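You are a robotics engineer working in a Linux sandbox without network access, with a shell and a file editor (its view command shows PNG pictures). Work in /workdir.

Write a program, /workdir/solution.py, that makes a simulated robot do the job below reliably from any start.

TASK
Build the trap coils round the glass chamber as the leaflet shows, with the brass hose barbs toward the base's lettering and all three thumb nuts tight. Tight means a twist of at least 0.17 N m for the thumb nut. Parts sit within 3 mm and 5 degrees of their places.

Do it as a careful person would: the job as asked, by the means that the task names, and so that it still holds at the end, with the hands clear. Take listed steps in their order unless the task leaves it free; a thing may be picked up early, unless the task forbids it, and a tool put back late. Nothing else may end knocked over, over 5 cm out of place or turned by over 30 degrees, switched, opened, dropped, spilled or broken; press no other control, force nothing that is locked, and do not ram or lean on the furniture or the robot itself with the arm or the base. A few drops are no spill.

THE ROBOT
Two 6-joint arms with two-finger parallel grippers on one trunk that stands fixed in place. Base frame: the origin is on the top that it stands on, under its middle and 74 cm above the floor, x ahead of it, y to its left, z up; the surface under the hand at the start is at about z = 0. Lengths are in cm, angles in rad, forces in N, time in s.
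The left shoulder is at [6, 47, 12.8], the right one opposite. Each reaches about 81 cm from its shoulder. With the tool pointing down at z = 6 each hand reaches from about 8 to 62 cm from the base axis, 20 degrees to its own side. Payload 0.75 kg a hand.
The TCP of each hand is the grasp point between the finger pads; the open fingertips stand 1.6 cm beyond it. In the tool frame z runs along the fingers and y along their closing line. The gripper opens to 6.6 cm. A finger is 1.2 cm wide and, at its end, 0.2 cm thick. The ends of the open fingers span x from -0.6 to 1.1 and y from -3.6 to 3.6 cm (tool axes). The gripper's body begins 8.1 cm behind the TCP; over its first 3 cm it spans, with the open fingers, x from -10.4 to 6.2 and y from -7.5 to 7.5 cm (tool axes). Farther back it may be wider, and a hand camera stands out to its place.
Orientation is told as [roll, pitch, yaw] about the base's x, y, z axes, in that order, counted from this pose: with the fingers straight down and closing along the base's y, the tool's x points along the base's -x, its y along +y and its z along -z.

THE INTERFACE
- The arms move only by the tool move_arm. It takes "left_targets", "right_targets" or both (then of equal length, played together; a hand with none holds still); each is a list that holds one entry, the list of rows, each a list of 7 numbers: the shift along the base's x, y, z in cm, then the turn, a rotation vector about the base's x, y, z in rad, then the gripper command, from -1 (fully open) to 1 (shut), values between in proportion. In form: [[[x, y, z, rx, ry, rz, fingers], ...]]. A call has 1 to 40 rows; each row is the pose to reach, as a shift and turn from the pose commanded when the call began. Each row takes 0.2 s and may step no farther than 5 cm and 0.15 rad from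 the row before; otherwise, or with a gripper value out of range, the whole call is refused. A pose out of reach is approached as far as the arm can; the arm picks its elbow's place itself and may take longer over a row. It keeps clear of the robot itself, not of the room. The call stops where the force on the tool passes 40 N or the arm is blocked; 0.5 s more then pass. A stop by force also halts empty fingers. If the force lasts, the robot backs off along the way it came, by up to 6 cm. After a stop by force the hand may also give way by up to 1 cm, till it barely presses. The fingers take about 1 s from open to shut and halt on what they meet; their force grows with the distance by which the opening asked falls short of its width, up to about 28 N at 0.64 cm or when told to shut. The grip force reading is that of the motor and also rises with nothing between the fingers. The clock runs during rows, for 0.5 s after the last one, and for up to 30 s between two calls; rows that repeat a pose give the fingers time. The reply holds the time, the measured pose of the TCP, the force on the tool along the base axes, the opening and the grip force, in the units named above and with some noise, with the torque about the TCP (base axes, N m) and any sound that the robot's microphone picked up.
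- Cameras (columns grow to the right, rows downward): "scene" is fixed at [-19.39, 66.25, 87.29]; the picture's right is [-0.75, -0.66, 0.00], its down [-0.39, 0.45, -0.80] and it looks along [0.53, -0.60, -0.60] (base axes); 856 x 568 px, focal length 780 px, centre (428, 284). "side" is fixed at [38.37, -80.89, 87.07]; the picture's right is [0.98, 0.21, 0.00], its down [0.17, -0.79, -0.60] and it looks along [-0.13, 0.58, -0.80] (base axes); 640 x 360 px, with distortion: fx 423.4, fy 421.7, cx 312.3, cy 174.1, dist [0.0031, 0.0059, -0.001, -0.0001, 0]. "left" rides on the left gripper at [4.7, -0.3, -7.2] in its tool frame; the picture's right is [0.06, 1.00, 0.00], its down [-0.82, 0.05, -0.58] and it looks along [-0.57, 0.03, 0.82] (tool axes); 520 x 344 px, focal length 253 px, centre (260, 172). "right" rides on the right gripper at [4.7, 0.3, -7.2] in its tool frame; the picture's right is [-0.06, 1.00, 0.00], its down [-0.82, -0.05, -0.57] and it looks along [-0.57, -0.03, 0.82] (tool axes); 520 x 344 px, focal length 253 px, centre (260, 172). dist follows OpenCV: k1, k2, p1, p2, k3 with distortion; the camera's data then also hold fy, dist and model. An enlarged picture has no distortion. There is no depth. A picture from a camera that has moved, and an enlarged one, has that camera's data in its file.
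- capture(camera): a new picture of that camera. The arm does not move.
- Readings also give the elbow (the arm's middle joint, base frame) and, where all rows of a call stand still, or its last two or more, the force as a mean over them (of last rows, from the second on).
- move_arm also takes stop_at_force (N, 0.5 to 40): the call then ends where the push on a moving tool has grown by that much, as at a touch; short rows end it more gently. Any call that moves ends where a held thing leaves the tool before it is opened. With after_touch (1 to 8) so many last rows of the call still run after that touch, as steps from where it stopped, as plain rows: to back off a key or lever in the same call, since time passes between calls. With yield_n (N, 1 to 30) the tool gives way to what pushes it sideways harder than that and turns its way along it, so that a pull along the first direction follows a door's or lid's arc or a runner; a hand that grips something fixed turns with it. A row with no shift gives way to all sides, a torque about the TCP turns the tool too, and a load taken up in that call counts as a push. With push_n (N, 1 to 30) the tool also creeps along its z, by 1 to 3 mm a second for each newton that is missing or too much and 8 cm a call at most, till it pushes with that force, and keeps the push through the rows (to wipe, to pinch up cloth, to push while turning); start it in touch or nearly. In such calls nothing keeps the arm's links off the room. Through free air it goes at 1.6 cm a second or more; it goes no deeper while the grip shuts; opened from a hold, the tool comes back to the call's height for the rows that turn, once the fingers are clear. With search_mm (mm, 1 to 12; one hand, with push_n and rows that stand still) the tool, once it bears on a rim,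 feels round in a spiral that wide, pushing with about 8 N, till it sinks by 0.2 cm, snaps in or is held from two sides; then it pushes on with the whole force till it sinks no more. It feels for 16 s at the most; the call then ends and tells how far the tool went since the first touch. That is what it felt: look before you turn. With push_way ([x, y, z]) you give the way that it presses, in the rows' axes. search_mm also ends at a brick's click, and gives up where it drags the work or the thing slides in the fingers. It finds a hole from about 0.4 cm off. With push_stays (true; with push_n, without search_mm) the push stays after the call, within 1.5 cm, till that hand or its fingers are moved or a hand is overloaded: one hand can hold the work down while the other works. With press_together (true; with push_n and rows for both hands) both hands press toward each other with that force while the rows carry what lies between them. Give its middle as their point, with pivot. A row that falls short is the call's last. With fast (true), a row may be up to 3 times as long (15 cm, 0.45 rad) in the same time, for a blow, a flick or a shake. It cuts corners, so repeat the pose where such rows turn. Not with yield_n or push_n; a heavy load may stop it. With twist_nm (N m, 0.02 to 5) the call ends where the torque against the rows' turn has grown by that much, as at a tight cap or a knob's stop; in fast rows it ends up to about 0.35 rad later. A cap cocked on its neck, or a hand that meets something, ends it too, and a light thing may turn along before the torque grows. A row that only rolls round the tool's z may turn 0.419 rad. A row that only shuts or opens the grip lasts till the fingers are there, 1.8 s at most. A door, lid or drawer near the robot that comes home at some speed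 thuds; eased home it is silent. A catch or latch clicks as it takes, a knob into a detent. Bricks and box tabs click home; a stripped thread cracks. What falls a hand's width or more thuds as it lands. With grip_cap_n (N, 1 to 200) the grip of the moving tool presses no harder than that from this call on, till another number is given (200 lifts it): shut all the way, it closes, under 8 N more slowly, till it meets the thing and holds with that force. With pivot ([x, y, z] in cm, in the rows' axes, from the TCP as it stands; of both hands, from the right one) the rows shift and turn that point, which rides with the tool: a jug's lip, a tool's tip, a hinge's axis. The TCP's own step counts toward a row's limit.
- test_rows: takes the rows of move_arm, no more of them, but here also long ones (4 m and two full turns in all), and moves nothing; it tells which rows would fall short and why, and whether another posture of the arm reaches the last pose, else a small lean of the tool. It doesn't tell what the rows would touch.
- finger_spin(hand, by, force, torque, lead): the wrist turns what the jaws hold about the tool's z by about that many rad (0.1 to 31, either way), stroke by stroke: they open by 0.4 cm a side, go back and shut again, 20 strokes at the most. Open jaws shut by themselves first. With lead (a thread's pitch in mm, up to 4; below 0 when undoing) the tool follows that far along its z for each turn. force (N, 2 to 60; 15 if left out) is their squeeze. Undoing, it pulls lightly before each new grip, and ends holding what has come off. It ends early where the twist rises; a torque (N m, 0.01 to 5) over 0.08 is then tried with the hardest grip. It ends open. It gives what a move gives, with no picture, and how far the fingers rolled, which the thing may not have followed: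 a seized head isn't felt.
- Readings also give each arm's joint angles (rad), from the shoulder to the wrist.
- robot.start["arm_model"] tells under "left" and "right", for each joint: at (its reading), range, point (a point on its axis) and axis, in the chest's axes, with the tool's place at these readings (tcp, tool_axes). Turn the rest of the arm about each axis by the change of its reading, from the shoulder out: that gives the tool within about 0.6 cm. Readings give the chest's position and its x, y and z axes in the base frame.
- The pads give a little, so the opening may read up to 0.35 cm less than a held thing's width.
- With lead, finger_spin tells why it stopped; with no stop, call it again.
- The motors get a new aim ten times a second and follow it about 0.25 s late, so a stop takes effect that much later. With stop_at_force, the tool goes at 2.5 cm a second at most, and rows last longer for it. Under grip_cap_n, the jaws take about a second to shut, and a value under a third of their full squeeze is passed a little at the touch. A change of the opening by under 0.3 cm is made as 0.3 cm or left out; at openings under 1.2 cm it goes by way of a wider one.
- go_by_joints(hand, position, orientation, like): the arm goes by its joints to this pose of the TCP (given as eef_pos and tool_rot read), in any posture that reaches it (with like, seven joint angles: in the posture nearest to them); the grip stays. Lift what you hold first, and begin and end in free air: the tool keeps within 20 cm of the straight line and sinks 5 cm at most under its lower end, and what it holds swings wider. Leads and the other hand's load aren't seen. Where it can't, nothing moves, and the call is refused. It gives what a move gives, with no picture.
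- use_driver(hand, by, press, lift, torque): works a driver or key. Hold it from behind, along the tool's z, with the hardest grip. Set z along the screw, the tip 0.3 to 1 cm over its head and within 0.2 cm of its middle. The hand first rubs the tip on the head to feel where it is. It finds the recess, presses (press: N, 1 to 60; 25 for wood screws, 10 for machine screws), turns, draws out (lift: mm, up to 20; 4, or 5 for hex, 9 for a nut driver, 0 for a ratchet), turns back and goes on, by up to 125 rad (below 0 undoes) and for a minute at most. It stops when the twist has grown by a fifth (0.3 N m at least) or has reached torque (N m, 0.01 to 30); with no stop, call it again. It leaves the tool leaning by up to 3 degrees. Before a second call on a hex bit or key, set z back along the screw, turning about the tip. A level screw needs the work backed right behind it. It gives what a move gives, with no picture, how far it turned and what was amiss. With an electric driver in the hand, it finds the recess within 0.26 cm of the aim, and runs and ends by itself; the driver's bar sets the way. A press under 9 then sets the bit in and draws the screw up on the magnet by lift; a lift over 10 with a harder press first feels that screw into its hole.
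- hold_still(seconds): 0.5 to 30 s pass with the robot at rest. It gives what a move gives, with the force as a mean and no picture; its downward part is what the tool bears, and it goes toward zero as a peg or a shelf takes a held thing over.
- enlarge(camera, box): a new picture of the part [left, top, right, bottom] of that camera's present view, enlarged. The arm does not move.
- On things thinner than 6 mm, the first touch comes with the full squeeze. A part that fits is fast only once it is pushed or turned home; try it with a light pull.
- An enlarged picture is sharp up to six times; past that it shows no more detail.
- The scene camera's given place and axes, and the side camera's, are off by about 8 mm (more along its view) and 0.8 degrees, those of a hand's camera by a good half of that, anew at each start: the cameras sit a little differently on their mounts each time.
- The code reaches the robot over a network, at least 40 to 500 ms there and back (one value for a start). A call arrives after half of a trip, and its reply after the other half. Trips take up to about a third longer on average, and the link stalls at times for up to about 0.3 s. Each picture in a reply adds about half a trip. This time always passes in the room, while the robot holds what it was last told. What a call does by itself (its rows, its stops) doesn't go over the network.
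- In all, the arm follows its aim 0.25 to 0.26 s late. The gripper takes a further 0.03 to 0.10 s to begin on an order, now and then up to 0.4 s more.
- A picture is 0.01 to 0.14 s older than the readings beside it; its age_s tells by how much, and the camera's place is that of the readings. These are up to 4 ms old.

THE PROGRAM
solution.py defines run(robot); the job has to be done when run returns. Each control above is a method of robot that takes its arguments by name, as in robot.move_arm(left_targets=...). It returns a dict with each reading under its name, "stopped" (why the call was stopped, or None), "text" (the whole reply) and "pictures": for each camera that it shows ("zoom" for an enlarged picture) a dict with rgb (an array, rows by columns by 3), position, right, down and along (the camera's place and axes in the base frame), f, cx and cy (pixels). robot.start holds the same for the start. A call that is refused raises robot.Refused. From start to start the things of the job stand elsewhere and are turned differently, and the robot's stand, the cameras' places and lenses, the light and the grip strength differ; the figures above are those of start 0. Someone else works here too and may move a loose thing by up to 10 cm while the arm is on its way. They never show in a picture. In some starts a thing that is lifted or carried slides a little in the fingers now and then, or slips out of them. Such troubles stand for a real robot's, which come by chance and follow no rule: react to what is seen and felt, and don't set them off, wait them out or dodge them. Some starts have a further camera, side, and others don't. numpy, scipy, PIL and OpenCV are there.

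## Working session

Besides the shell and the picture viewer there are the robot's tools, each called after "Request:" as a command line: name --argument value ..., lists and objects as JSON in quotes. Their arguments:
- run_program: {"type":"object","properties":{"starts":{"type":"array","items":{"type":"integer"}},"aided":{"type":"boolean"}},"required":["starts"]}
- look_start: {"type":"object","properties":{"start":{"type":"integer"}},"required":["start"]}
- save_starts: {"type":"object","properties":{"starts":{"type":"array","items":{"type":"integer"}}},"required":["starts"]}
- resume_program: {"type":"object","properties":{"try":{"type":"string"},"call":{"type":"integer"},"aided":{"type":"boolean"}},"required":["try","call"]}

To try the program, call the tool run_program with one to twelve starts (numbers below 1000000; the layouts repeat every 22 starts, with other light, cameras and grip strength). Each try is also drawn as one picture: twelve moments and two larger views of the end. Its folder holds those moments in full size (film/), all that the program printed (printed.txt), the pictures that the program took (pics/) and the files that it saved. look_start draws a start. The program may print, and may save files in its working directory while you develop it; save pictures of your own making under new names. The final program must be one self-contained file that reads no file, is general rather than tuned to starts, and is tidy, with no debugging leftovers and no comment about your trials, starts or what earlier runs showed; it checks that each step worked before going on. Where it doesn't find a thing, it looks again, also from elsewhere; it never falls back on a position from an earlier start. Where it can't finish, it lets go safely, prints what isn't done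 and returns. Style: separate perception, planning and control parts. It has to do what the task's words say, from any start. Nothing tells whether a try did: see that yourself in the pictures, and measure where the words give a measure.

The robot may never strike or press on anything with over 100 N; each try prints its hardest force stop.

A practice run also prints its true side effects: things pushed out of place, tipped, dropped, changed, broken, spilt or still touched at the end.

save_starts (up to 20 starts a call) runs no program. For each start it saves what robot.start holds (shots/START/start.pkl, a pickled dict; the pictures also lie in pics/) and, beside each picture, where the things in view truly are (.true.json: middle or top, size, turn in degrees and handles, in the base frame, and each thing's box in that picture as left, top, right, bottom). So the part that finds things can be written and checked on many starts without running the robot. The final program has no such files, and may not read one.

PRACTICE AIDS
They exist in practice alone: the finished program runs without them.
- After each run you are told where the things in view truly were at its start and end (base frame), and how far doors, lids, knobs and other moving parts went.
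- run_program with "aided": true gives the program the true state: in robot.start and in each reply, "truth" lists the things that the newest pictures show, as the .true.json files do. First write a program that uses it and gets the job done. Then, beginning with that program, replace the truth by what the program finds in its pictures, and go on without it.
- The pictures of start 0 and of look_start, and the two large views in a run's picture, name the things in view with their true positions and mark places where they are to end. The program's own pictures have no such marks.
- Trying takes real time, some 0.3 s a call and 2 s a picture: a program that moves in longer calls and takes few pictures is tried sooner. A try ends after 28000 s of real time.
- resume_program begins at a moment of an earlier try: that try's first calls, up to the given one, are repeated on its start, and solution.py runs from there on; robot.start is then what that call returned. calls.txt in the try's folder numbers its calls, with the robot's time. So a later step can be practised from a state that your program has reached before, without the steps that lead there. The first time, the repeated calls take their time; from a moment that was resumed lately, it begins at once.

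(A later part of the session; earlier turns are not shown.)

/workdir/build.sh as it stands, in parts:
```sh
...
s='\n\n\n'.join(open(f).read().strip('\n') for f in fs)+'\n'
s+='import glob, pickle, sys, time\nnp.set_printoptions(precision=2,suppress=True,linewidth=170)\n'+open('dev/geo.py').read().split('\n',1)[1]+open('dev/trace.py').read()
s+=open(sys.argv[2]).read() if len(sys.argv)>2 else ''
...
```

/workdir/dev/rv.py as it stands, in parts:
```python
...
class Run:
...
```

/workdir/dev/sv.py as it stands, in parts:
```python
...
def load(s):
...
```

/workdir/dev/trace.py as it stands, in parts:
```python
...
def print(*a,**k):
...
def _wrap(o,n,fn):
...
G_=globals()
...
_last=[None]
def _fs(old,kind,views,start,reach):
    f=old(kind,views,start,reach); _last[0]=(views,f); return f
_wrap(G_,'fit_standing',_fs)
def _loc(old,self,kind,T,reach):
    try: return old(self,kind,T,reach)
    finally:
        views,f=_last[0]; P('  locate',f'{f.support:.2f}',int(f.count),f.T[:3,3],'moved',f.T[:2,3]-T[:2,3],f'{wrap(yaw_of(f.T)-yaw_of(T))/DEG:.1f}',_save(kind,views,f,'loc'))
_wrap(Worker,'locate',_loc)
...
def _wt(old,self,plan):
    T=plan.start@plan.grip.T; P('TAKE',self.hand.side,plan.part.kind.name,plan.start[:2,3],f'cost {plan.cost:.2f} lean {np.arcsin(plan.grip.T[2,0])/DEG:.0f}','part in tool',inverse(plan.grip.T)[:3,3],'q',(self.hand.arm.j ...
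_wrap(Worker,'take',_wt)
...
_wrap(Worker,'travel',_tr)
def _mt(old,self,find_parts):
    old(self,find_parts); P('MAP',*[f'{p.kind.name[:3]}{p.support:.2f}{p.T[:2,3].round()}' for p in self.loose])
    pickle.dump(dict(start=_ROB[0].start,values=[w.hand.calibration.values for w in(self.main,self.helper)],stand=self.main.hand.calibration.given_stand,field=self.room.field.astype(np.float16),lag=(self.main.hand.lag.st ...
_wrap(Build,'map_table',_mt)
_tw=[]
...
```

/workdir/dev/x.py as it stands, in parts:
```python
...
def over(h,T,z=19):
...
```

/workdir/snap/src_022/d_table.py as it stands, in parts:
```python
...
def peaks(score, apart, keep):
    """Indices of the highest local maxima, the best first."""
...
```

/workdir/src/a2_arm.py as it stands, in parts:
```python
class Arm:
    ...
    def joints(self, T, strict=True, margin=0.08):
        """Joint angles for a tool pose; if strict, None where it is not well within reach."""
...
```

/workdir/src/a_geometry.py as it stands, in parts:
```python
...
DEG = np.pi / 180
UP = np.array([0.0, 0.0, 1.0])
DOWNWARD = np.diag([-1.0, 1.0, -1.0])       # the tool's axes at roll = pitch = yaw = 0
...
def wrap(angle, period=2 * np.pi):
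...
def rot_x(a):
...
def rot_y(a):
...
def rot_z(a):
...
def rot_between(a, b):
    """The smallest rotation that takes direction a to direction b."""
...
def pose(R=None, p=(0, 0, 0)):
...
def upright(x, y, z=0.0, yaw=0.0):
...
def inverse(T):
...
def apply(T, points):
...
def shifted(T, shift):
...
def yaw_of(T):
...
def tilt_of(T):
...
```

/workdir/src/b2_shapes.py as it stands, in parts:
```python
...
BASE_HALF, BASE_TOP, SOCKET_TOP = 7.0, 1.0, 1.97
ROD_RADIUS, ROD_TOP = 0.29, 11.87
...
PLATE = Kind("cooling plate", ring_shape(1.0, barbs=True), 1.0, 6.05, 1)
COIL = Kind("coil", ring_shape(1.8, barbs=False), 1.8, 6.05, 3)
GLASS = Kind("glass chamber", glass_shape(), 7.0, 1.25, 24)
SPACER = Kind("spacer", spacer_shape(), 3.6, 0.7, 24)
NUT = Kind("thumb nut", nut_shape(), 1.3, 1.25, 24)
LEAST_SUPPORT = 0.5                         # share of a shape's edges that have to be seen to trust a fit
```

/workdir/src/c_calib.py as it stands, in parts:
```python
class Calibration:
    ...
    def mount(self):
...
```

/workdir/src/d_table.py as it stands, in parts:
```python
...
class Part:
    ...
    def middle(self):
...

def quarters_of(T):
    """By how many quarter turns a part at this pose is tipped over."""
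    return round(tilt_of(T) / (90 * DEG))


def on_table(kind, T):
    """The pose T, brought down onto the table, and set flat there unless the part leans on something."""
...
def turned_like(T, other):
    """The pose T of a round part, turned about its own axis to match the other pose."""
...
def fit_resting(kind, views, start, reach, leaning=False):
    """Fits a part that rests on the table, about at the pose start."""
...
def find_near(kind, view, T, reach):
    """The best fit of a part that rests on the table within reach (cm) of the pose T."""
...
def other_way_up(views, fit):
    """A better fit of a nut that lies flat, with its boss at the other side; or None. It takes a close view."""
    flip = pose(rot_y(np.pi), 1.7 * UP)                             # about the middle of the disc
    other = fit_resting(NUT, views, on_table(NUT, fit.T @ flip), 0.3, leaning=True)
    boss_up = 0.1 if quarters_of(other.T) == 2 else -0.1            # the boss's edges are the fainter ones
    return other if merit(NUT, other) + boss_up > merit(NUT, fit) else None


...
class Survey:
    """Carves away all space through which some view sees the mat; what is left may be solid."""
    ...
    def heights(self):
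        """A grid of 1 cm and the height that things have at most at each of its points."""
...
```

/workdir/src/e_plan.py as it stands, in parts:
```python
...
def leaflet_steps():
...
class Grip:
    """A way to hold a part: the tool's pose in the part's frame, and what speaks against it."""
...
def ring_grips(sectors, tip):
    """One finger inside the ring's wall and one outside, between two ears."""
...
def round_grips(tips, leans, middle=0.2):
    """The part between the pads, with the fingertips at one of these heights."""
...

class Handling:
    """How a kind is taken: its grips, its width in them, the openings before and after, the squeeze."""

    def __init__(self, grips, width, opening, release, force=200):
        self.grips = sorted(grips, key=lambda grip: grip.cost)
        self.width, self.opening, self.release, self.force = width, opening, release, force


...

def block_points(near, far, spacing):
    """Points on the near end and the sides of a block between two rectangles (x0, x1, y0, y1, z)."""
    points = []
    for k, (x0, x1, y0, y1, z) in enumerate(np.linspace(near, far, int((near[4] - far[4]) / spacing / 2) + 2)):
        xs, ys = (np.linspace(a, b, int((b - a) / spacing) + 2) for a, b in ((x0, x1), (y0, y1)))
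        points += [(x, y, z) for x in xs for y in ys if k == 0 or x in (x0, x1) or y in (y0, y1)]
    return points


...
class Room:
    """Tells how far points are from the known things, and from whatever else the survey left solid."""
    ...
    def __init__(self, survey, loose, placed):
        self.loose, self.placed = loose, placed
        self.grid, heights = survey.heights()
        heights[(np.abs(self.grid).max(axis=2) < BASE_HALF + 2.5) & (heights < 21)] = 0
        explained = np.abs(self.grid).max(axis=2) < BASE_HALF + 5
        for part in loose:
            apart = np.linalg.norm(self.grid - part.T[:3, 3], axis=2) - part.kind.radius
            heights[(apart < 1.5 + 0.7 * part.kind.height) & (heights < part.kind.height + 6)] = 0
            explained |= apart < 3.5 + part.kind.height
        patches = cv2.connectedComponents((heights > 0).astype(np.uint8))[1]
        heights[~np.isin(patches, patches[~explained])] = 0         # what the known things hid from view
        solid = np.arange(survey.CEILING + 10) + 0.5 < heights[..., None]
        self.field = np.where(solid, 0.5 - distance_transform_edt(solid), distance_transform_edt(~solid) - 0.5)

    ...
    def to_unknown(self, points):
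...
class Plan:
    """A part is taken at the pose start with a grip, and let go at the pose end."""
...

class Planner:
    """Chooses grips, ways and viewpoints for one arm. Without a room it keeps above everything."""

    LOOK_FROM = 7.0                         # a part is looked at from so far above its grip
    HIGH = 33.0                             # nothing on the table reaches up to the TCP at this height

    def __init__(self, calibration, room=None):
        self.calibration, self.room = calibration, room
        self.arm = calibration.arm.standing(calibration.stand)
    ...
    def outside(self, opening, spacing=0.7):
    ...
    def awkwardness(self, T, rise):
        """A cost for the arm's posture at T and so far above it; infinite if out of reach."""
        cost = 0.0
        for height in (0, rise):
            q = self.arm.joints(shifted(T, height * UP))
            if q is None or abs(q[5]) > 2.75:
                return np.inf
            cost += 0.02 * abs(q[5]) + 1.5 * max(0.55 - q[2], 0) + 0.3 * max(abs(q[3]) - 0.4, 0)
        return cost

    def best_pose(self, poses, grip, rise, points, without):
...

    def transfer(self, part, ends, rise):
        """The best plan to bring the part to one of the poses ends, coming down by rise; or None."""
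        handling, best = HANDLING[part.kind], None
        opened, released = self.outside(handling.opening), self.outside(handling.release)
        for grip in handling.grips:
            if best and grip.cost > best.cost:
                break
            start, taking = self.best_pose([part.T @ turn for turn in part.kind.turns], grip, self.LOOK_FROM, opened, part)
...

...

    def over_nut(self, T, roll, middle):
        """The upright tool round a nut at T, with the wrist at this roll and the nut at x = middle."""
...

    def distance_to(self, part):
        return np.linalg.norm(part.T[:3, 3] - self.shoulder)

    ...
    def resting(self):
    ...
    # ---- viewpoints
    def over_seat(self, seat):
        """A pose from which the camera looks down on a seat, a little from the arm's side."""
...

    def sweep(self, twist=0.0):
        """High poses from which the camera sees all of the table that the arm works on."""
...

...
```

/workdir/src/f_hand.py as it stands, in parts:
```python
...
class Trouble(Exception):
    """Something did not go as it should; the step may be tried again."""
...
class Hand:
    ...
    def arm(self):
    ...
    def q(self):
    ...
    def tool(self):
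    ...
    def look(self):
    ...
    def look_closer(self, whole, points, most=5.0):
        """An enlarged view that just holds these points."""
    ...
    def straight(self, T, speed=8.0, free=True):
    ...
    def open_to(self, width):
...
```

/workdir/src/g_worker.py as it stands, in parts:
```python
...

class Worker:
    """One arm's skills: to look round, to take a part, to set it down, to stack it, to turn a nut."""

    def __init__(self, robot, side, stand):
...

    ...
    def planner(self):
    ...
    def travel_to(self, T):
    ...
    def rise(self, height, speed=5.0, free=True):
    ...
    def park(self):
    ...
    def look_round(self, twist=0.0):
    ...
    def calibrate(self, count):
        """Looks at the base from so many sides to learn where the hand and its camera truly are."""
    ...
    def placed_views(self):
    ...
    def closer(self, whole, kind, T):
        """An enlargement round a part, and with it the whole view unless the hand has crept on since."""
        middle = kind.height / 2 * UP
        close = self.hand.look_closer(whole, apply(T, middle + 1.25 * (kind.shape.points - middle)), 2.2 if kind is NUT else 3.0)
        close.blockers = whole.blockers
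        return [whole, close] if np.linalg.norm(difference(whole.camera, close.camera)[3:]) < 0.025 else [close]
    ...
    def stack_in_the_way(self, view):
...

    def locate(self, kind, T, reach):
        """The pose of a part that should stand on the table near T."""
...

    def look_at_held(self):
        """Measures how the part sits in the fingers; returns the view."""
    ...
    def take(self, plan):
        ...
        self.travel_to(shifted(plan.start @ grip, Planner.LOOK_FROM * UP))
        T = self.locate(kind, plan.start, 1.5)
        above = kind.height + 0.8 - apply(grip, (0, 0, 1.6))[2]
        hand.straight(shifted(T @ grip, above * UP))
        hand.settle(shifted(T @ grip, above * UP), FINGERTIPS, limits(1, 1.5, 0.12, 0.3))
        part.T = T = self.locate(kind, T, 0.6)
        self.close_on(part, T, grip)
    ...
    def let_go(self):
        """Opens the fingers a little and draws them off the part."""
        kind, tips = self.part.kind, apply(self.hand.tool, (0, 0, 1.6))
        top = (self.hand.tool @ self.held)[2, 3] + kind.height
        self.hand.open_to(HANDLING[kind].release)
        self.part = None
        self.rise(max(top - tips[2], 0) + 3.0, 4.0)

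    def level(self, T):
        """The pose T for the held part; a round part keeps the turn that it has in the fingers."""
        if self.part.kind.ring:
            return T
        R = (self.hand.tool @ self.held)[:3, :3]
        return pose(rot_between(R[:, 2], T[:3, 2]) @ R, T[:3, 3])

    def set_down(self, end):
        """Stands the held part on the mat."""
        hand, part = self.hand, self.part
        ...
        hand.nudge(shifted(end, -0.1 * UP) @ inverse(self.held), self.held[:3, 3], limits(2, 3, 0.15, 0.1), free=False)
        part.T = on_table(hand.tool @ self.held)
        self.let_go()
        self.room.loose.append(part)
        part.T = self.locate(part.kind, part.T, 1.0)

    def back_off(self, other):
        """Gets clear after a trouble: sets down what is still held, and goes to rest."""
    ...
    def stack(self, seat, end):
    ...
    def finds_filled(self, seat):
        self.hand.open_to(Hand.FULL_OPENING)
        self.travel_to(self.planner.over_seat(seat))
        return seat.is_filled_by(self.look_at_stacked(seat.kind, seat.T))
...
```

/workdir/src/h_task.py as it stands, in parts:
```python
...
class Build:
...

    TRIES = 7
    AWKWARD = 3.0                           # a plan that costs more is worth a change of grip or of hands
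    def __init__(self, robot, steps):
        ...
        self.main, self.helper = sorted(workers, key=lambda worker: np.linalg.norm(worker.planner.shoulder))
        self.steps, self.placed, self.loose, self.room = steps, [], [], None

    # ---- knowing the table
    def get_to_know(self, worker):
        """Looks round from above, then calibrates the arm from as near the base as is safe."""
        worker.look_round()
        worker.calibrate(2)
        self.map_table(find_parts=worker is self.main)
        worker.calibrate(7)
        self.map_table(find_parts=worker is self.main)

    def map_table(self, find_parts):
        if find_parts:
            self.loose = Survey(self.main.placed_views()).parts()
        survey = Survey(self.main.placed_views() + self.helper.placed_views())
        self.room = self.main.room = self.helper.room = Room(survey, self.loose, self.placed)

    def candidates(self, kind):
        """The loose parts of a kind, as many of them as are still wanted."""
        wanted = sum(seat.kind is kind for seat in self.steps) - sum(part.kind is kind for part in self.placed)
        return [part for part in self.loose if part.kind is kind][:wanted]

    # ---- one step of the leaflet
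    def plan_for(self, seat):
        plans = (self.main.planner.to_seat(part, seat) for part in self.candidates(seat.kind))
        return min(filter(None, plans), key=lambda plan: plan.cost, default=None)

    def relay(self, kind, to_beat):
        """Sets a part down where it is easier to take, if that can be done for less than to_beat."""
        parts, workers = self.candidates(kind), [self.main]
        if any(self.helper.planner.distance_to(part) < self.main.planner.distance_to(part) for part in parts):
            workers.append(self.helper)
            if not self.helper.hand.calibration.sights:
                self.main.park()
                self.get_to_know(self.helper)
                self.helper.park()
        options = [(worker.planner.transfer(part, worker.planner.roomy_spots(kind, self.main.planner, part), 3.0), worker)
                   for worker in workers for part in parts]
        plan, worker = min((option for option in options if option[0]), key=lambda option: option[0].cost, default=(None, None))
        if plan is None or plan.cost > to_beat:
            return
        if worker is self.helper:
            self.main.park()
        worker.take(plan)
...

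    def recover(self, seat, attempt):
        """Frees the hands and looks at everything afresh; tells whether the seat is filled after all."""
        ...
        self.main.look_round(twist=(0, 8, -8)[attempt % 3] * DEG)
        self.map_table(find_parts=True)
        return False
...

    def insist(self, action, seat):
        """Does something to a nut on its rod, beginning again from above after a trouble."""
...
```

```bash
cd /workdir && python3 - <<'PY'
def sub(f,a,b,n=1):
    s=open(f).read(); assert s.count(a)==n,(f,a,s.count(a)); open(f,'w').write(s.replace(a,b))
def between(f,a,b,new):
    s=open(f).read(); i=s.index(a); j=s.index(b,i); open(f,'w').write(s[:i]+new+s[j:])
D='src/d_table.py'
sub(D,'boss_up = 0.1 if quarters_of(other.T) == 2 else -0.1            #','boss_up = 0.05 if quarters_of(other.T) == 2 else -0.05          #')
P='src/e_plan.py'
between(P,'class Handling:','def block_points','''def fallen_grips(quarters, along, depth, leans):
    """Grips on a part that is tipped over: so far along its axis, the fingers so much deeper than that."""
    for lean in leans:
        R, up = rot_y((lean - 90 * quarters) * DEG) @ DOWNWARD, np.array([np.sin(lean * DEG), 0, -np.cos(lean * DEG)])
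        on_pads = np.array([0.3 - 0.55 * np.clip(lean / 20, -1, 1), 0, 1.6]) + depth * up
        yield Grip(pose(R, along * UP - R @ on_pads), (lean / 50) ** 2)


class Handling:
    """How a kind is taken: its grips, its width in them, the openings before and after, the squeeze.

    A fallen part is moved with a grip from above. A grip that leans far lets the hand swing it a
    quarter turn nearer to upright.
    """

    def __init__(self, grips, width, opening, release, force=200, fallen=()):
        self.width, self.opening, self.release, self.force = width, opening, release, force
        self.grips, self.swings = {0: sorted(grips, key=lambda grip: grip.cost)}, {}
        for quarters, (along, depth) in enumerate(fallen, 1):
            self.grips[quarters] = list(fallen_grips(quarters, along, depth, (0, 15, -15, 30)))
            self.swings[quarters] = list(fallen_grips(quarters, along, depth, (40,)))


HANDLING = {
    PLATE: Handling(ring_grips((60, -60), 0.2), 1.9, 3.4, 2.7),
    COIL: Handling(ring_grips((60,), 0.4), 1.9, 3.4, 2.7),
    GLASS: Handling(round_grips((5.3,), (0, -10, 10, -20)), 2.0, 3.6, 2.8, force=12, fallen=[(5.3, 0.85)]),
    SPACER: Handling(round_grips((1.8, 2.4), (0, -12, 12, -24, 24, -35)), 1.3, 3.0, 2.4, fallen=[(2.3, 0.6)]),
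    NUT: Handling(round_grips((0.3,), (0, -10, 10, -20, 20)), 2.4, 3.8, 3.3, fallen=[(0.95, 0.65), (0.85, 0.35)]),
}


''')
sub(P,'''apart = np.linalg.norm(self.grid - part.T[:3, 3], axis=2) - part.kind.radius
            heights[(apart < 1.5 + 0.7 * part.kind.height) & (heights < part.kind.height + 6)] = 0
            explained |= apart < 3.5 + part.kind.height''','''apart, top = np.linalg.norm(self.grid - part.middle * [1, 1, 0], axis=2) - part.radius, part.kind.heights(part.T)[1]
            heights[(apart < 1.5 + 0.7 * top) & (heights < top + 6)] = 0
            explained |= apart < 3.5 + top''')
sub(P,'''+ 0.3 * max(abs(q[3]) - 0.4, 0)
        return cost''','''+ 0.3 * max(abs(q[3]) - 0.4, 0)
        return cost + 3 * abs(T[2, 1])''')
between(P,'    def transfer(self','    def over_nut','''    def transfer(self, part, grips, ends, rise):
        """The best plan to bring the part to one of the poses ends, coming down by rise; or None."""
        handling, best = HANDLING[part.kind], None
        opened, released = self.outside(handling.opening), self.outside(handling.release)
        for grip in grips:
            if best and grip.cost > best.cost:
                break
            start, taking = self.best_pose(part.like_poses(), grip, self.LOOK_FROM, opened, part)
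            end, leaving = self.best_pose(ends if taking < np.inf else [], grip, rise, released, part)
            if grip.cost + taking + leaving < (best.cost if best else np.inf):
                best = Plan(part, grip, start, end, grip.cost + taking + leaving)
        return best

    def to_seat(self, part, seat):
        end = shifted(seat.T, seat.let_go * UP)
        ends = [end @ turn for turn in part.kind.turns]
        return self.transfer(part, HANDLING[part.kind].grips[0], ends, seat.entry + 1.5 - end[2, 3])

    def to_easy_spot(self, part, other):
        """A plan to set the part down, lying as it does, where the other planner's arm takes it easily."""
        return self.transfer(part, HANDLING[part.kind].grips[part.quarters], self.easy_spots(part, part.quarters, other), 3.0)

    def toward_upright(self, part):
        """A plan to set a fallen part down a quarter turn nearer to upright."""
        return self.transfer(part, HANDLING[part.kind].swings[part.quarters], self.easy_spots(part, part.quarters - 1, self), 3.0)

    def easy_spots(self, part, quarters, other):
        """Poses for setting the part down on bare mat, within easy reach of this arm and the other."""
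        grid, kind = self.room.grid, part.kind
        points = grid.reshape(-1, 3)
        strain = sum(np.maximum(np.abs(np.linalg.norm(points - planner.shoulder, axis=1) - 39) - 11, 0) for planner in (self, other))
        gaps = np.minimum(self.room.to_unknown(points + 0.5 * UP), np.abs(points).max(axis=1) - BASE_HALF - 1)
        for neighbour in self.room.loose:
            if neighbour is not part:
                gaps = np.minimum(gaps, np.linalg.norm(points - neighbour.middle, axis=1) - neighbour.radius)
        gaps -= part.radius
        worth = np.where((gaps > 1.2) & (strain < 14), np.minimum(gaps, 8) - 0.35 * strain, -99).reshape(grid.shape[:2])
        spots = [upright(*grid[index][:2], 0, yaw) @ kind.resting(quarters) for index in peaks(worth, 3, 4)
                 for yaw in np.arange(0, 360, 30) * DEG if worth[index] > -99]
        if quarters == 1:                           # it has to lie the right way round for the swing that follows
            opened = other.outside(HANDLING[kind].opening, 1.5)
            spots = [T for T in spots if other.best_pose([T], HANDLING[kind].swings[1][0], self.LOOK_FROM, opened, part)[1] < 1.2]
        return spots

    def put_away(self, part, held, other):
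        """A pose on the mat for a part that is held at this pose in the tool's frame; or None."""
        points = self.outside(HANDLING[part.kind].release)
        return self.best_pose(self.easy_spots(part, part.quarters, other), Grip(inverse(held), 0), 3.0, points, part)[0]

''')
sub(P,'np.linalg.norm(part.T[:3, 3] - self.shoulder)','np.linalg.norm(part.middle - self.shoulder)')
sub(D,'''

def quarters_of(T):''','''
    def like_poses(self):
        """The poses in which it would look the same; a spacer is alike at both ends."""
        poses = [self.T @ turn for turn in self.kind.turns]
        if self.kind is SPACER and self.quarters:
            poses += [T @ pose(rot_x(np.pi), 2 * SPACER.middle) for T in poses]
        return poses


def quarters_of(T):''')

W='src/g_worker.py'
between(W,'    def locate(self','    def look_at_held','''    def locate(self, part, T, reach):
        """The pose, turned like T, of a part that should rest on the table near T."""
        kind, whole = part.kind, self.stack_in_the_way(self.hand.look())
        near = on_table(kind, find_near(kind, whole, T, reach).T)
        views = self.closer(whole, kind, near)
        fit = fit_resting(kind, views, near, 0.25)
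        if fit.support < LEAST_SUPPORT:
            raise Missing(part)
        flipped = other_way_up(views, fit) if kind is NUT and quarters_of(T) != 1 else None
        if flipped:
            part.T = on_table(kind, flipped.T)
            raise Misjudged(f"the {kind.name} lies the other way up")
        return on_table(kind, fit.T if kind.ring else turned_like(fit.T, T))

''')
sub(W,'''        middle = kind.height / 2 * UP
        close = self.hand.look_closer(whole, apply(T, middle + 1.25 * (kind.shape.points - middle)), 2.2 if kind is NUT else 3.0)
''','''        around = apply(T, kind.middle + 1.25 * (kind.shape.points - kind.middle))
        close = self.hand.look_closer(whole, around, 2.2 if kind is NUT else 3.0)
''')
sub(W,'''        T = self.locate(kind, plan.start, 1.5)
        above = kind.height + 0.8 - apply(grip, (0, 0, 1.6))[2]
''','''        T = self.locate(part, plan.start, 1.5)
        above = kind.heights(T)[1] + 0.8 - lowest_tip(T @ grip)
''')
sub(W,'part.T = T = self.locate(kind, T, 0.6)','part.T = T = self.locate(part, T, 0.6)')
sub(W,'''        kind, tips = self.part.kind, apply(self.hand.tool, (0, 0, 1.6))
        top = (self.hand.tool @ self.held)[2, 3] + kind.height
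''','''        kind = self.part.kind
        depth = kind.heights(self.hand.tool @ self.held)[1] - lowest_tip(self.hand.tool)
''')
sub(W,'self.rise(max(top - tips[2], 0) + 3.0, 4.0)','self.rise(max(depth, 0) + 3.0, 4.0)')
sub(W,'''        if self.part.kind.ring:
            return T
        R = (self.hand.tool @ self.held)[:3, :3]
        return pose(rot_between(R[:, 2], T[:3, 2]) @ R, T[:3, 3])
''','''        return T if self.part.kind.ring else turned_like(T, self.hand.tool @ self.held)
''')
sub(W,'"""Stands the held part on the mat."""','"""Sets the held part on the mat."""')
sub(W,'part.T = on_table(hand.tool @ self.held)','part.T = on_table(part.kind, hand.tool @ self.held)')
sub(W,'part.T = self.locate(part.kind, part.T, 1.0)','''self.confirm(part)

    def confirm(self, part):
        self.travel_to(self.planner.over(part.kind, part.T))
        part.T = self.locate(part, part.T, 1.5)''')
sub(W,'''

class Worker:''','''

def lowest_tip(tool):
    return apply(tool, [(-0.25, 0, 1.6), (0.85, 0, 1.6)])[:, 2].min()


class Missing(Trouble):
    def __init__(self, part):
        super().__init__(f"the {part.kind.name} is not where it was seen")
        self.place = part.middle


class Misjudged(Trouble):
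    """A close look has put right what was known of a part; the rest of the table is as it was."""


class Worker:''')
sub(W,'self.planner.over_seat(seat)','self.planner.over(seat.kind, seat.T)')
between(P,'    def over_seat','    def sweep','''    def over(self, kind, T):
        """A pose from which the camera looks down on a part at the pose T, a little from the arm's side."""
        top = np.r_[apply(T, kind.middle)[:2], kind.heights(T)[1]]
        R = rot_z(np.arctan2(*(top - self.shoulder)[1::-1])) @ DOWNWARD
        distance = max(16, ROD_TOP + 12 - top[2]) if np.abs(top[:2]).max() < BASE_HALF + 8 else 17
        return pose(R, top + distance * (UP + 0.27 * R[:, 0]) - R @ self.calibration.mount[:3, 3])

''')

H='src/h_task.py'
sub(H,'''[], [], None

''','''[], [], None
        self.misses = []                    # places at which a close look did not find what the survey had

''')
between(H,'    def get_to_know','    def recover','''    def get_to_know(self, worker):
        """Looks round from above, then calibrates the arm from as near the base as is safe."""
        worker.look_round()
        for sights in (2, 7):
            worker.calibrate(sights)
            if worker is self.main:
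                self.find_parts()
            self.map_room()

    def find_parts(self, maybe_fallen=()):
        parts = Survey(self.main.placed_views()).parts(maybe_fallen)
        for part in parts:
            part.support -= 0.15 * sum(np.linalg.norm(part.middle - place) < 2 for place in self.misses)
        self.loose = sorted(parts, key=lambda part: -part.support)

    def map_room(self):
        survey = Survey(self.main.placed_views() + self.helper.placed_views())
        self.room = self.main.room = self.helper.room = Room(survey, self.loose, self.placed)

    def wanted(self, kind):
        return sum(seat.kind is kind for seat in self.steps) - sum(part.kind is kind for part in self.placed)

    def candidates(self, kind):
        """Of the loose parts of a kind that are still wanted, those that are nearest to upright."""
        parts = [part for part in self.loose if part.kind is kind][:self.wanted(kind)]
        if not parts:
            raise Trouble(f"no {kind.name} is to be seen on the table")
        return [part for part in parts if part.quarters == min(other.quarters for other in parts)]

    # ---- one step of the leaflet
    def plan_for(self, kind, planning):
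        """The best of the main arm's plans for a part of this kind, which is first moved if that helps."""
        plan = cheapest(map(planning, self.candidates(kind)))
        if plan is None or plan.cost > self.AWKWARD:
            self.relay(kind, plan.cost - 1.0 if plan else np.inf)
            plan = cheapest(map(planning, self.candidates(kind)))
        if plan is None:
            raise Trouble(f"there is no free way to take a {kind.name}")
        return plan

    def relay(self, kind, to_beat):
        """Sets a part down where it is easier to take, if that can be done for less than to_beat."""
        parts, workers = self.candidates(kind), [self.main]
        if any(self.helper.planner.distance_to(part) < self.main.planner.distance_to(part) for part in parts):
            workers.append(self.helper)
            if not self.helper.hand.calibration.sights:
                self.main.park()
                self.get_to_know(self.helper)
                self.helper.park()
        doers = {worker.planner.to_easy_spot(part, self.main.planner): worker for worker in workers for part in parts}
        plan = cheapest(doers)
        if plan is None or plan.cost > to_beat:
            return
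        if doers[plan] is self.helper:
            self.main.park()
        doers[plan].move(plan)
        if doers[plan] is self.helper:
            self.helper.park()

    def fill(self, seat):
        for _ in range(self.candidates(seat.kind)[0].quarters):
            self.main.move(self.plan_for(seat.kind, self.main.planner.toward_upright))
        plan = self.plan_for(seat.kind, lambda part: self.main.planner.to_seat(part, seat))
        self.main.take(plan)
        self.main.stack(seat, plan.end)

''')
between(H,'        self.map_table(find_parts=True)','    def insist','''        self.find_parts(maybe_fallen=[kind for kind in (GLASS, SPACER, NUT) if self.wanted(kind)])
        self.map_room()
        return False

    def do_step(self, seat):
        troubled = False
        for attempt in range(self.TRIES):
            try:
                if not (troubled and self.recover(seat, attempt - 1)):
                    self.fill(seat)
                return
            except Trouble as trouble:
                print(f"{seat.name}: {trouble}")
                troubled = not isinstance(trouble, Misjudged)
                if isinstance(trouble, Missing):
                    self.misses.append(trouble.place)
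        raise Trouble(f"the {seat.name} could not be placed")

''')
sub(H,'TRIES = 7','TRIES = 9')
sub(P,'''class Planner:''','''def cheapest(plans):
    return min(filter(None, plans), key=lambda plan: plan.cost, default=None)


class Planner:''')
sub(W,'''    def back_off(self''','''    def move(self, plan):
        self.take(plan)
        self.set_down(plan.end)

    def back_off(self''')
T='dev/trace.py'
sub(T,'''def _fs(old,kind,views,start,reach):
    f=old(kind,views,start,reach); _last[0]=(views,f); return f
_wrap(G_,'fit_standing',_fs)
def _loc(old,self,kind,T,reach):
    try: return old(self,kind,T,reach)
''','''def _fs(old,kind,views,start,reach,leaning=False):
    f=old(kind,views,start,reach,leaning)
    if not leaning: _last[0]=(views,f)
    return f
_wrap(G_,'fit_resting',_fs)
def _loc(old,self,part,T,reach):
    kind=part.kind
    try: return old(self,part,T,reach)
''')
sub(T,"f'{wrap(yaw_of(f.T)-yaw_of(T))/DEG:.1f}',","f'{wrap(yaw_of(f.T)-yaw_of(T))/DEG:.1f} tilt {tilt_of(f.T)/DEG:.0f} low {kind.heights(f.T)[0]:.2f}',")
sub(T,"def _mt(old,self,find_parts):\n    old(self,find_parts); P('MAP',*[f'{p.kind.name[:3]}{p.support:.2f}{p.T[:2,3].round()}'","def _mt(old,self):\n    old(self); P('MAP',*[f'{p.kind.name[:3]}{p.support:.2f}{p.T[:2,3].round()}'+(f'/{tilt_of(p.T)/DEG:.0f}' if tilt_of(p.T)>DEG else '')")
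sub(T,"'map_table'","'map_room'")
sub(T,"lean {np.arcsin(plan.grip.T[2,0])/DEG:.0f}'","lean {np.arcsin(T[2,0])/DEG:.0f}'")
PY
cat > /tmp/g.py <<'PY'
exec(open('/workdir/dev/rv.py').read())
from multiprocessing import Pool
def one(name):
    r=Run(name); tr,t0,t1=pickle.load(open(r.dir+'/drop.pkl','rb')); vs=r.between(t0+1,t1+1); S=Survey(vs); ps=S.parts((SPACER,NUT,GLASS))
    room=Room(S,ps,[]); pl=Planner(r.cal,room); o=[name]
    extra=[Part(NUT,shifted(NUT.resting(q),p.T[:3,3]*[1,1,0])) for p in ps if p.kind is NUT for q in (2,)][:2]
    for p in [p for p in ps if tilt_of(p.T)>DEG]+extra:
        if p in extra: room.loose=[q for q in ps if np.linalg.norm(q.middle-p.middle)>1]+[p]
        t=time.process_time(); a=pl.toward_upright(p) if p.quarters else pl.to_seat(p,leaflet_steps()[-1]); b=pl.to_easy_spot(p,pl)
        f=lambda a:'None' if a is None else f'{a.cost:.2f} q0 {(pl.arm.joints(a.start@a.grip.T)/DEG).round()} q1 {(pl.arm.joints(a.end@a.grip.T)/DEG).round()} to {a.end[:2,3].round()}'
        o.append(f'  {p.kind.name[:3]} {p.support:.2f} {p.middle.round()} {tilt_of(p.T)/DEG:.0f}: swing {f(a)} | move {f(b)[:5]} {time.process_time()-t:.1f}s')
    return '\n'.join(o)
for x in Pool(2).map(one,[f'023_start{n}' for n in(0,3,7,11)]): print(x)
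PY
python3 /tmp/g.py
```

```text
023_start0
  spa 0.66 [16.  0.  1.] 90: swing 4.17 q0 [ 48.  62.  48. -40.  82. -68.] q1 [  71.   35.  103.   29.   85. -153.] to [-31.  -1.] | move 4.99  0.1s
  thu 1.00 [  2. -19.   1.] 180: swing 1.00 q0 [-0. 38. 94. 27. 80. 32.] q1 [   6.   37.  100.   26.   87. -157.] to [ -4. -17.] | move 0.24  0.2s
  thu 1.00 [ 10. -37.   1.] 180: swing 2.91 q0 [  7.  40.  89. -39.  72. -49.] q1 [  52.   59.   59.   50.   78. -116.] to [-10.  21.] | move 2.57  0.2s
023_start3
  thu 0.72 [ 17. -10.   1.] 21: swing 2.65 q0 [ 33.  35.  95. -41.  37. -99.] q1 [44. 19. 89. -0. 82. -1.] to [-3. -5.] | move 2.66  0.3s
  spa 0.68 [-8. 23.  1.] 90: swing 1.24 q0 [ 85.  58.  57. -43.  70. -75.] q1 [  77.   33.  105.   34.   82. -151.] to [-33.  -1.] | move 0.35  0.1s
  spa 0.57 [13. 23.  1.] 83: swing None | move 3.56  0.1s
  thu 1.00 [  0. -30.   1.] 180: swing 4.15 q0 [ 24.  24. 119. -42.  63. -38.] q1 [ 97.  71.  35. -40. 105. 126.] to [-21.  21.] | move 0.32  0.2s
  thu 1.00 [-12. -30.   1.] 180: swing 3.95 q0 [ 12.  21. 124. -13.  73. -11.] q1 [ 97.  71.  35. -40. 105. 126.] to [-21.  21.] | move 0.60  0.3s
023_start7
  spa 0.68 [12.  6.  1.] 90: swing None | move 0.78  0.1s
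  spa 0.66 [-24.   9.   1.] 90: swing 1.81 q0 [63. 36. 98. 41. 67. 48.] q1 [  66.   37.   98.   27.   89. -155.] to [-26.   0.] | move 0.33  0.1s
  thu 1.00 [-21. -12.   1.] 180: swing 1.50 q0 [ 71.  26. 117.  -3.  78.  -2.] q1 [  47.   35.  104.   35.   81. -151.] to [-18.  -1.] | move 0.28  0.2s
  thu 1.00 [-7. 10.  1.] 180: swing 1.77 q0 [ 80.  40.  90. -46.  63. -58.] q1 [  47.   35.  104.   35.   81. -151.] to [-18.  -1.] | move 0.27  0.2s
023_start11
  spa 0.73 [-5. 17.  1.] 90: swing 1.74 q0 [ 75.  64.  44. -35.  92. -58.] q1 [  73.   35.  103.   32.   84. -152.] to [-33.   0.] | move 0.33  0.1s
  spa 0.60 [-0. 11.  1.] 90: swing None | move 0.26  0.1s
  thu 0.57 [ 3. 45.  1.] 90: swing None | move None 0.1s
  thu 1.00 [  4. -17.   1.] 180: swing 5.40 q0 [-2. 38. 95. 35. 74. 41.] q1 [  -9.   33.  109.   39.   77. -151.] to [ -3. -20.] | move 0.26  0.2s
  thu 1.00 [ 13. -16.   1.] 180: swing None | move 0.75  0.3s
```

```bash
cd /workdir && cat > dev/exp_inj.py <<'PY'
_inj={GLASS:[(30,0.5)],SPACER:[(15,1),(0,7)],NUT:[(25,5),(35,4),(25,7)]}
def _inject(old,self,seat,end):
    if _inj.get(seat.kind):
        tilt,h=_inj[seat.kind].pop(0); self.rise(h)
        if tilt:
            T=min((self.hand.tool@pose(rot_y(s*tilt*DEG)) for s in(1,-1)),key=lambda T:self.planner.awkwardness(T,0)); self.hand.straight(T)
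        self.hand.open_to(5); self.rise(3)
        r=self.hand.robot.capture(camera='scene'); P('TRUTH',[(t['name'][:6],apply(self.hand.calibration.stand,t['centre']).round(1),t['tilt']) for t in r.get('truth',[]) if t['tilt']])
        raise Trouble('injected drop')
    return old(self,seat,end)
_wrap(Worker,'stack',_inject)
def _notight(old,self,seat): return 0.
_wrap(Worker,'tighten',_notight); _wrap(Worker,'run_down',_notight)
PY
./build.sh dev dev/exp_inj.py
```

```text
2208 solution.py
```

Request:
run_program --starts '[3,7,14,19]' --aided true

```text
start 3: the program ran to its end; ended at 1152 s after 520 calls; force stops 0; side effects: none; picture: runs/024_start3/film.png
truly, at the start (base frame, cm): cooling plate middle [12.9, -13.3, 0.5], turned -53.0 degrees; magnet coil middle [42.3, -4.6, 0.9], turned -104.0 degrees; cooling plate middle [24.6, -37.3, 0.5], turned -80.0 degrees; magnet coil middle [45.0, -35.1, 0.9], turned -94.0 degrees; glass trap chamber middle [49.0, -51.0, 3.5], turned 60.0 degrees; spacer middle [29.2, 3.4, 1.8], turned 13.0 degrees; spacer middle [52.2, 6.1, 1.8], turned -154.0 degrees; spacer middle [37.2, 16.8, 1.8], turned -121.0 degrees; thumb nut middle [45.1, -26.3, 0.7], turned -87.0 degrees; thumb nut middle [34.8, -48.3, 0.7], turned 163.0 degrees; thumb nut middle [22.6, -48.5, 0.7], turned -170.0 degrees; narrow shield tube middle [45.8, 50.3, 4.5], turned -90.0 degrees; heater sleeve middle [35.8, 47.8, 2.9], turned -90.0 degrees; wide shield lid middle [28.8, 57.3, 0.8], turned -90.0 degrees; leaflet middle [62.2, 35.3, 13.3], turned -90.0 degrees; swab tube middle [31.3, -66.0, 4.9], turned -90.0 degrees
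truly, at the end (base frame, cm): cooling plate middle [34.9, -18.8, 1.5], turned -90.0 degrees; magnet coil middle [46.3, 3.5, 0.9], turned -103.0 degrees; cooling plate middle [24.6, -37.3, 0.5], turned -80.0 degrees; magnet coil middle [35.8, -18.8, 2.9], turned -90.0 degrees; glass trap chamber middle [49.2, -54.7, 1.2], turned -3.0 degrees; spacer middle [29.2, 3.4, 1.8], turned 13.0 degrees; spacer middle [52.2, 6.1, 1.8], turned -154.0 degrees; spacer middle [37.2, 16.8, 1.8], turned -121.0 degrees; thumb nut middle [45.1, -26.3, 0.7], turned -87.0 degrees; thumb nut middle [34.8, -48.3, 0.7], turned 163.0 degrees; thumb nut middle [22.6, -48.5, 0.7], turned -170.0 degrees; heater sleeve middle [35.8, 47.8, 2.9], turned -90.0 degrees; narrow shield tube middle [45.8, 50.3, 4.5], turned -90.0 degrees; wide shield lid middle [28.8, 57.3, 0.8], turned -90.0 degrees; swab tube middle [31.3, -66.0, 4.9], turned -90.0 degrees; lens brush middle [23.8, -66.0, 5.2], turned -90.0 degrees
lower coil: the coil is not where it was seen
glass chamber: injected drop
glass chamber: no glass chamber is to be seen on the table
glass chamber: no glass chamber is to be seen on the table
glass chamber: no glass chamber is to be seen on the table
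glass chamber: no glass chamber is to be seen on the table
glass chamber: no glass chamber is to be seen on the table
glass chamber: no glass chamber is to be seen on the table
glass chamber: no glass chamber is to be seen on the table
glass chamber: the glass chamber is not where it was seen
Stopping: the glass chamber could not be placed
Not done: place the glass chamber; place the spacer 1; place the spacer 2; place the spacer 3; place the upper coil; place the upper cooling plate; place the thumb nut 1; place the thumb nut 2; place the thumb nut 3; tighten thumb nut 1; tighten thumb nut 2; tighten thumb nut 3

start 7: the program ran to its end; ended at 1358 s after 539 calls; force stops 0; side effects: none; picture: runs/024_start7/film.png
truly, at the start (base frame, cm): cooling plate middle [21.3, 1.7, 0.5], turned 11.0 degrees; magnet coil middle [41.8, 3.4, 0.9], turned -89.0 degrees; cooling plate middle [28.7, -46.6, 0.5], turned 93.0 degrees; magnet coil middle [48.3, -53.1, 0.9], turned -173.0 degrees; glass trap chamber middle [34.7, -7.2, 3.5], turned -124.0 degrees; spacer middle [19.2, -12.4, 1.8], turned 37.0 degrees; spacer middle [11.4, 1.5, 1.8], turned -4.0 degrees; spacer middle [43.9, -6.3, 1.8], turned 78.0 degrees; thumb nut middle [34.4, -34.6, 0.7], turned 1.0 degrees; thumb nut middle [17.4, -23.6, 0.7], turned 161.0 degrees; thumb nut middle [27.4, -8.6, 0.7], turned 177.0 degrees; narrow shield tube middle [45.8, 50.3, 4.5], turned -90.0 degrees; heater sleeve middle [35.8, 47.8, 2.9], turned -90.0 degrees; wide shield lid middle [28.8, 57.3, 0.8], turned -90.0 degrees; leaflet middle [62.2, 35.3, 13.3], turned -90.0 degrees; copper solenoid middle [36.8, 21.8, 3.8], turned -90.0 degrees
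truly, at the end (base frame, cm): cooling plate middle [34.9, -18.7, 1.5], turned -90.0 degrees; magnet coil middle [35.8, -18.7, 2.9], turned -90.0 degrees; cooling plate middle [28.7, -46.6, 0.5], turned 93.0 degrees; magnet coil middle [48.3, -53.1, 0.9], turned -173.0 degrees; glass trap chamber middle [10.3, 12.3, 1.1], turned -138.0 degrees; spacer middle [19.2, -12.4, 1.8], turned 37.0 degrees; spacer middle [11.4, 1.5, 1.8], turned -4.0 degrees; spacer middle [43.9, -6.3, 1.8], turned 78.0 degrees; thumb nut middle [34.4, -34.6, 0.7], turned 1.0 degrees; thumb nut middle [17.4, -23.6, 0.7], turned 161.0 degrees; thumb nut middle [27.4, -8.6, 0.7], turned 177.0 degrees; heater sleeve middle [35.8, 47.8, 2.9], turned -90.0 degrees; narrow shield tube middle [45.8, 50.3, 4.5], turned -90.0 degrees; wide shield lid middle [28.8, 57.3, 0.8], turned -90.0 degrees; swab tube middle [31.3, -66.0, 4.9], turned -90.0 degrees; lens brush middle [23.8, -66.0, 5.2], turned -90.0 degrees
glass chamber: injected drop
glass chamber: no glass chamber is to be seen on the table
glass chamber: the glass chamber is not where it was seen
glass chamber: no glass chamber is to be seen on the table
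glass chamber: the glass chamber is not where it was seen
glass chamber: the glass chamber is not where it was seen
glass chamber: no glass chamber is to be seen on the table
glass chamber: no glass chamber is to be seen on the table
glass chamber: the glass chamber is not where it was seen
Stopping: the glass chamber could not be placed
Not done: place the glass chamber; place the spacer 1; place the spacer 2; place the spacer 3; place the upper coil; place the upper cooling plate; place the thumb nut 1; place the thumb nut 2; place the thumb nut 3; tighten thumb nut 1; tighten thumb nut 2; tighten thumb nut 3

start 14: the program ran to its end; ended at 1338 s after 535 calls; force stops 0; side effects: none; picture: runs/024_start14/film.png
truly, at the start (base frame, cm): cooling plate middle [19.9, -2.1, 0.5], turned 15.0 degrees; magnet coil middle [42.2, -1.6, 0.9], turned 93.0 degrees; cooling plate middle [20.7, -29.6, 0.5], turned -131.0 degrees; magnet coil middle [43.6, -47.2, 0.9], turned -149.0 degrees; glass trap chamber middle [54.4, -46.7, 3.5], turned 46.0 degrees; spacer middle [18.9, -13.8, 1.8], turned -58.0 degrees; spacer middle [34.1, 8.6, 1.8], turned -124.0 degrees; spacer middle [26.9, 13.6, 1.8], turned 93.0 degrees; thumb nut middle [39.0, -35.5, 0.7], turned -148.0 degrees; thumb nut middle [22.9, -49.8, 0.7], turned 123.0 degrees; thumb nut middle [19.8, -44.7, 0.7], turned -76.0 degrees; narrow shield tube middle [45.8, 50.3, 4.5], turned -90.0 degrees; heater sleeve middle [35.8, 47.8, 2.9], turned -90.0 degrees; swab tube middle [31.3, -66.0, 4.9], turned -90.0 degrees; wide shield lid middle [28.8, 57.2, 0.8], turned -90.0 degrees; dropper bottle middle [38.3, -66.0, 4.5], turned -90.0 degrees
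truly, at the end (base frame, cm): cooling plate middle [34.8, -18.8, 1.5], turned -90.0 degrees; magnet coil middle [42.2, -1.6, 0.9], turned 93.0 degrees; cooling plate middle [20.7, -29.6, 0.5], turned -131.0 degrees; magnet coil middle [35.7, -18.8, 2.9], turned -90.0 degrees; glass trap chamber middle [52.1, -41.8, 1.2], turned 23.0 degrees; spacer middle [18.9, -13.8, 1.8], turned -58.0 degrees; spacer middle [34.1, 8.6, 1.8], turned -124.0 degrees; spacer middle [26.9, 13.6, 1.8], turned 93.0 degrees; thumb nut middle [39.0, -35.5, 0.7], turned -148.0 degrees; thumb nut middle [22.9, -49.8, 0.7], turned 123.0 degrees; thumb nut middle [19.8, -44.7, 0.7], turned -76.0 degrees; heater sleeve middle [35.8, 47.8, 2.9], turned -90.0 degrees; narrow shield tube middle [45.8, 50.3, 4.5], turned -90.0 degrees; wide shield lid middle [28.8, 57.2, 0.8], turned -90.0 degrees; swab tube middle [31.3, -66.0, 4.9], turned -90.0 degrees; lens brush middle [23.8, -66.0, 5.2], turned -90.0 degrees
lower cooling plate: stopped in row 6 (right hand): the held thing left the tool; the commanded pose is now the measured one
glass chamber: stopped in row 10 (right hand): the held thing left the tool; the commanded pose is now the measured one
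glass chamber: no glass chamber is to be seen on the table
glass chamber: the glass chamber is not where it was seen
glass chamber: no glass chamber is to be seen on the table
glass chamber: no glass chamber is to be seen on the table
glass chamber: the glass chamber is not where it was seen
glass chamber: no glass chamber is to be seen on the table
glass chamber: no glass chamber is to be seen on the table
glass chamber: the glass chamber is not where it was seen
Stopping: the glass chamber could not be placed
Not done: place the glass chamber; place the spacer 1; place the spacer 2; place the spacer 3; place the upper coil; place the upper cooling plate; place the thumb nut 1; place the thumb nut 2; place the thumb nut 3; tighten thumb nut 1; tighten thumb nut 2; tighten thumb nut 3

start 19: the program ran to its end; ended at 927 s after 410 calls; force stops 0; side effects: none; picture: runs/024_start19/film.png
truly, at the start (base frame, cm): cooling plate middle [30.1, -0.1, 0.5], turned -91.0 degrees; magnet coil middle [45.7, -3.2, 0.9], turned -88.0 degrees; cooling plate middle [11.8, -20.5, 0.5], turned -56.0 degrees; magnet coil middle [61.1, -51.1, 0.9], turned -128.0 degrees; glass trap chamber middle [21.9, -52.5, 3.5], turned 65.0 degrees; spacer middle [32.4, -10.8, 1.8], turned -66.0 degrees; spacer middle [31.1, 13.9, 1.8], turned 136.0 degrees; spacer middle [11.5, 0.2, 1.8], turned 52.0 degrees; thumb nut middle [38.1, -33.2, 0.7], turned 178.0 degrees; thumb nut middle [31.5, -41.2, 0.7], turned -174.0 degrees; thumb nut middle [46.1, -43.2, 0.7], turned 105.0 degrees; narrow shield tube middle [45.8, 50.3, 4.5], turned -90.0 degrees; heater sleeve middle [35.8, 47.8, 2.9], turned -90.0 degrees; wide shield lid middle [28.8, 57.2, 0.8],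 turned -90.0 degrees; leaflet middle [62.2, 35.3, 13.3], turned -90.0 degrees; copper solenoid middle [36.8, 21.8, 3.8], turned -90.0 degrees
truly, at the end (base frame, cm): cooling plate middle [30.1, -0.1, 0.5], turned -91.0 degrees; magnet coil middle [35.7, -18.8, 2.9], turned -90.0 degrees; cooling plate middle [34.8, -18.8, 1.5], turned -90.0 degrees; magnet coil middle [61.1, -51.1, 0.9], turned -128.0 degrees; glass trap chamber middle [20.9, -55.9, 1.2], turned -27.0 degrees; spacer middle [32.4, -10.8, 1.8], turned -66.0 degrees; spacer middle [31.1, 13.9, 1.8], turned 136.0 degrees; spacer middle [11.5, 0.2, 1.8], turned 52.0 degrees; thumb nut middle [38.1, -33.2, 0.7], turned 178.0 degrees; thumb nut middle [31.5, -41.2, 0.7], turned -174.0 degrees; thumb nut middle [46.1, -43.2, 0.7], turned 105.0 degrees; narrow shield tube middle [45.8, 50.3, 4.5], turned -90.0 degrees; heater sleeve middle [35.8, 47.8, 2.9], turned -90.0 degrees; swab tube middle [31.3, -66.0, 4.9], turned -90.0 degrees; wide shield lid middle [28.8, 57.2, 0.8], turned -90.0 degrees; leaflet middle [62.2, 35.3, 13.3], turned -90.0 degrees
glass chamber: injected drop
glass chamber: no glass chamber is to be seen on the table
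glass chamber: no glass chamber is to be seen on the table
glass chamber: no glass chamber is to be seen on the table
glass chamber: no glass chamber is to be seen on the table
glass chamber: no glass chamber is to be seen on the table
glass chamber: no glass chamber is to be seen on the table
glass chamber: no glass chamber is to be seen on the table
glass chamber: no glass chamber is to be seen on the table
Stopping: the glass chamber could not be placed
Not done: place the glass chamber; place the spacer 1; place the spacer 2; place the spacer 3; place the upper coil; place the upper cooling plate; place the thumb nut 1; place the thumb nut 2; place the thumb nut 3; tighten thumb nut 1; tighten thumb nut 2; tighten thumb nut 3
```

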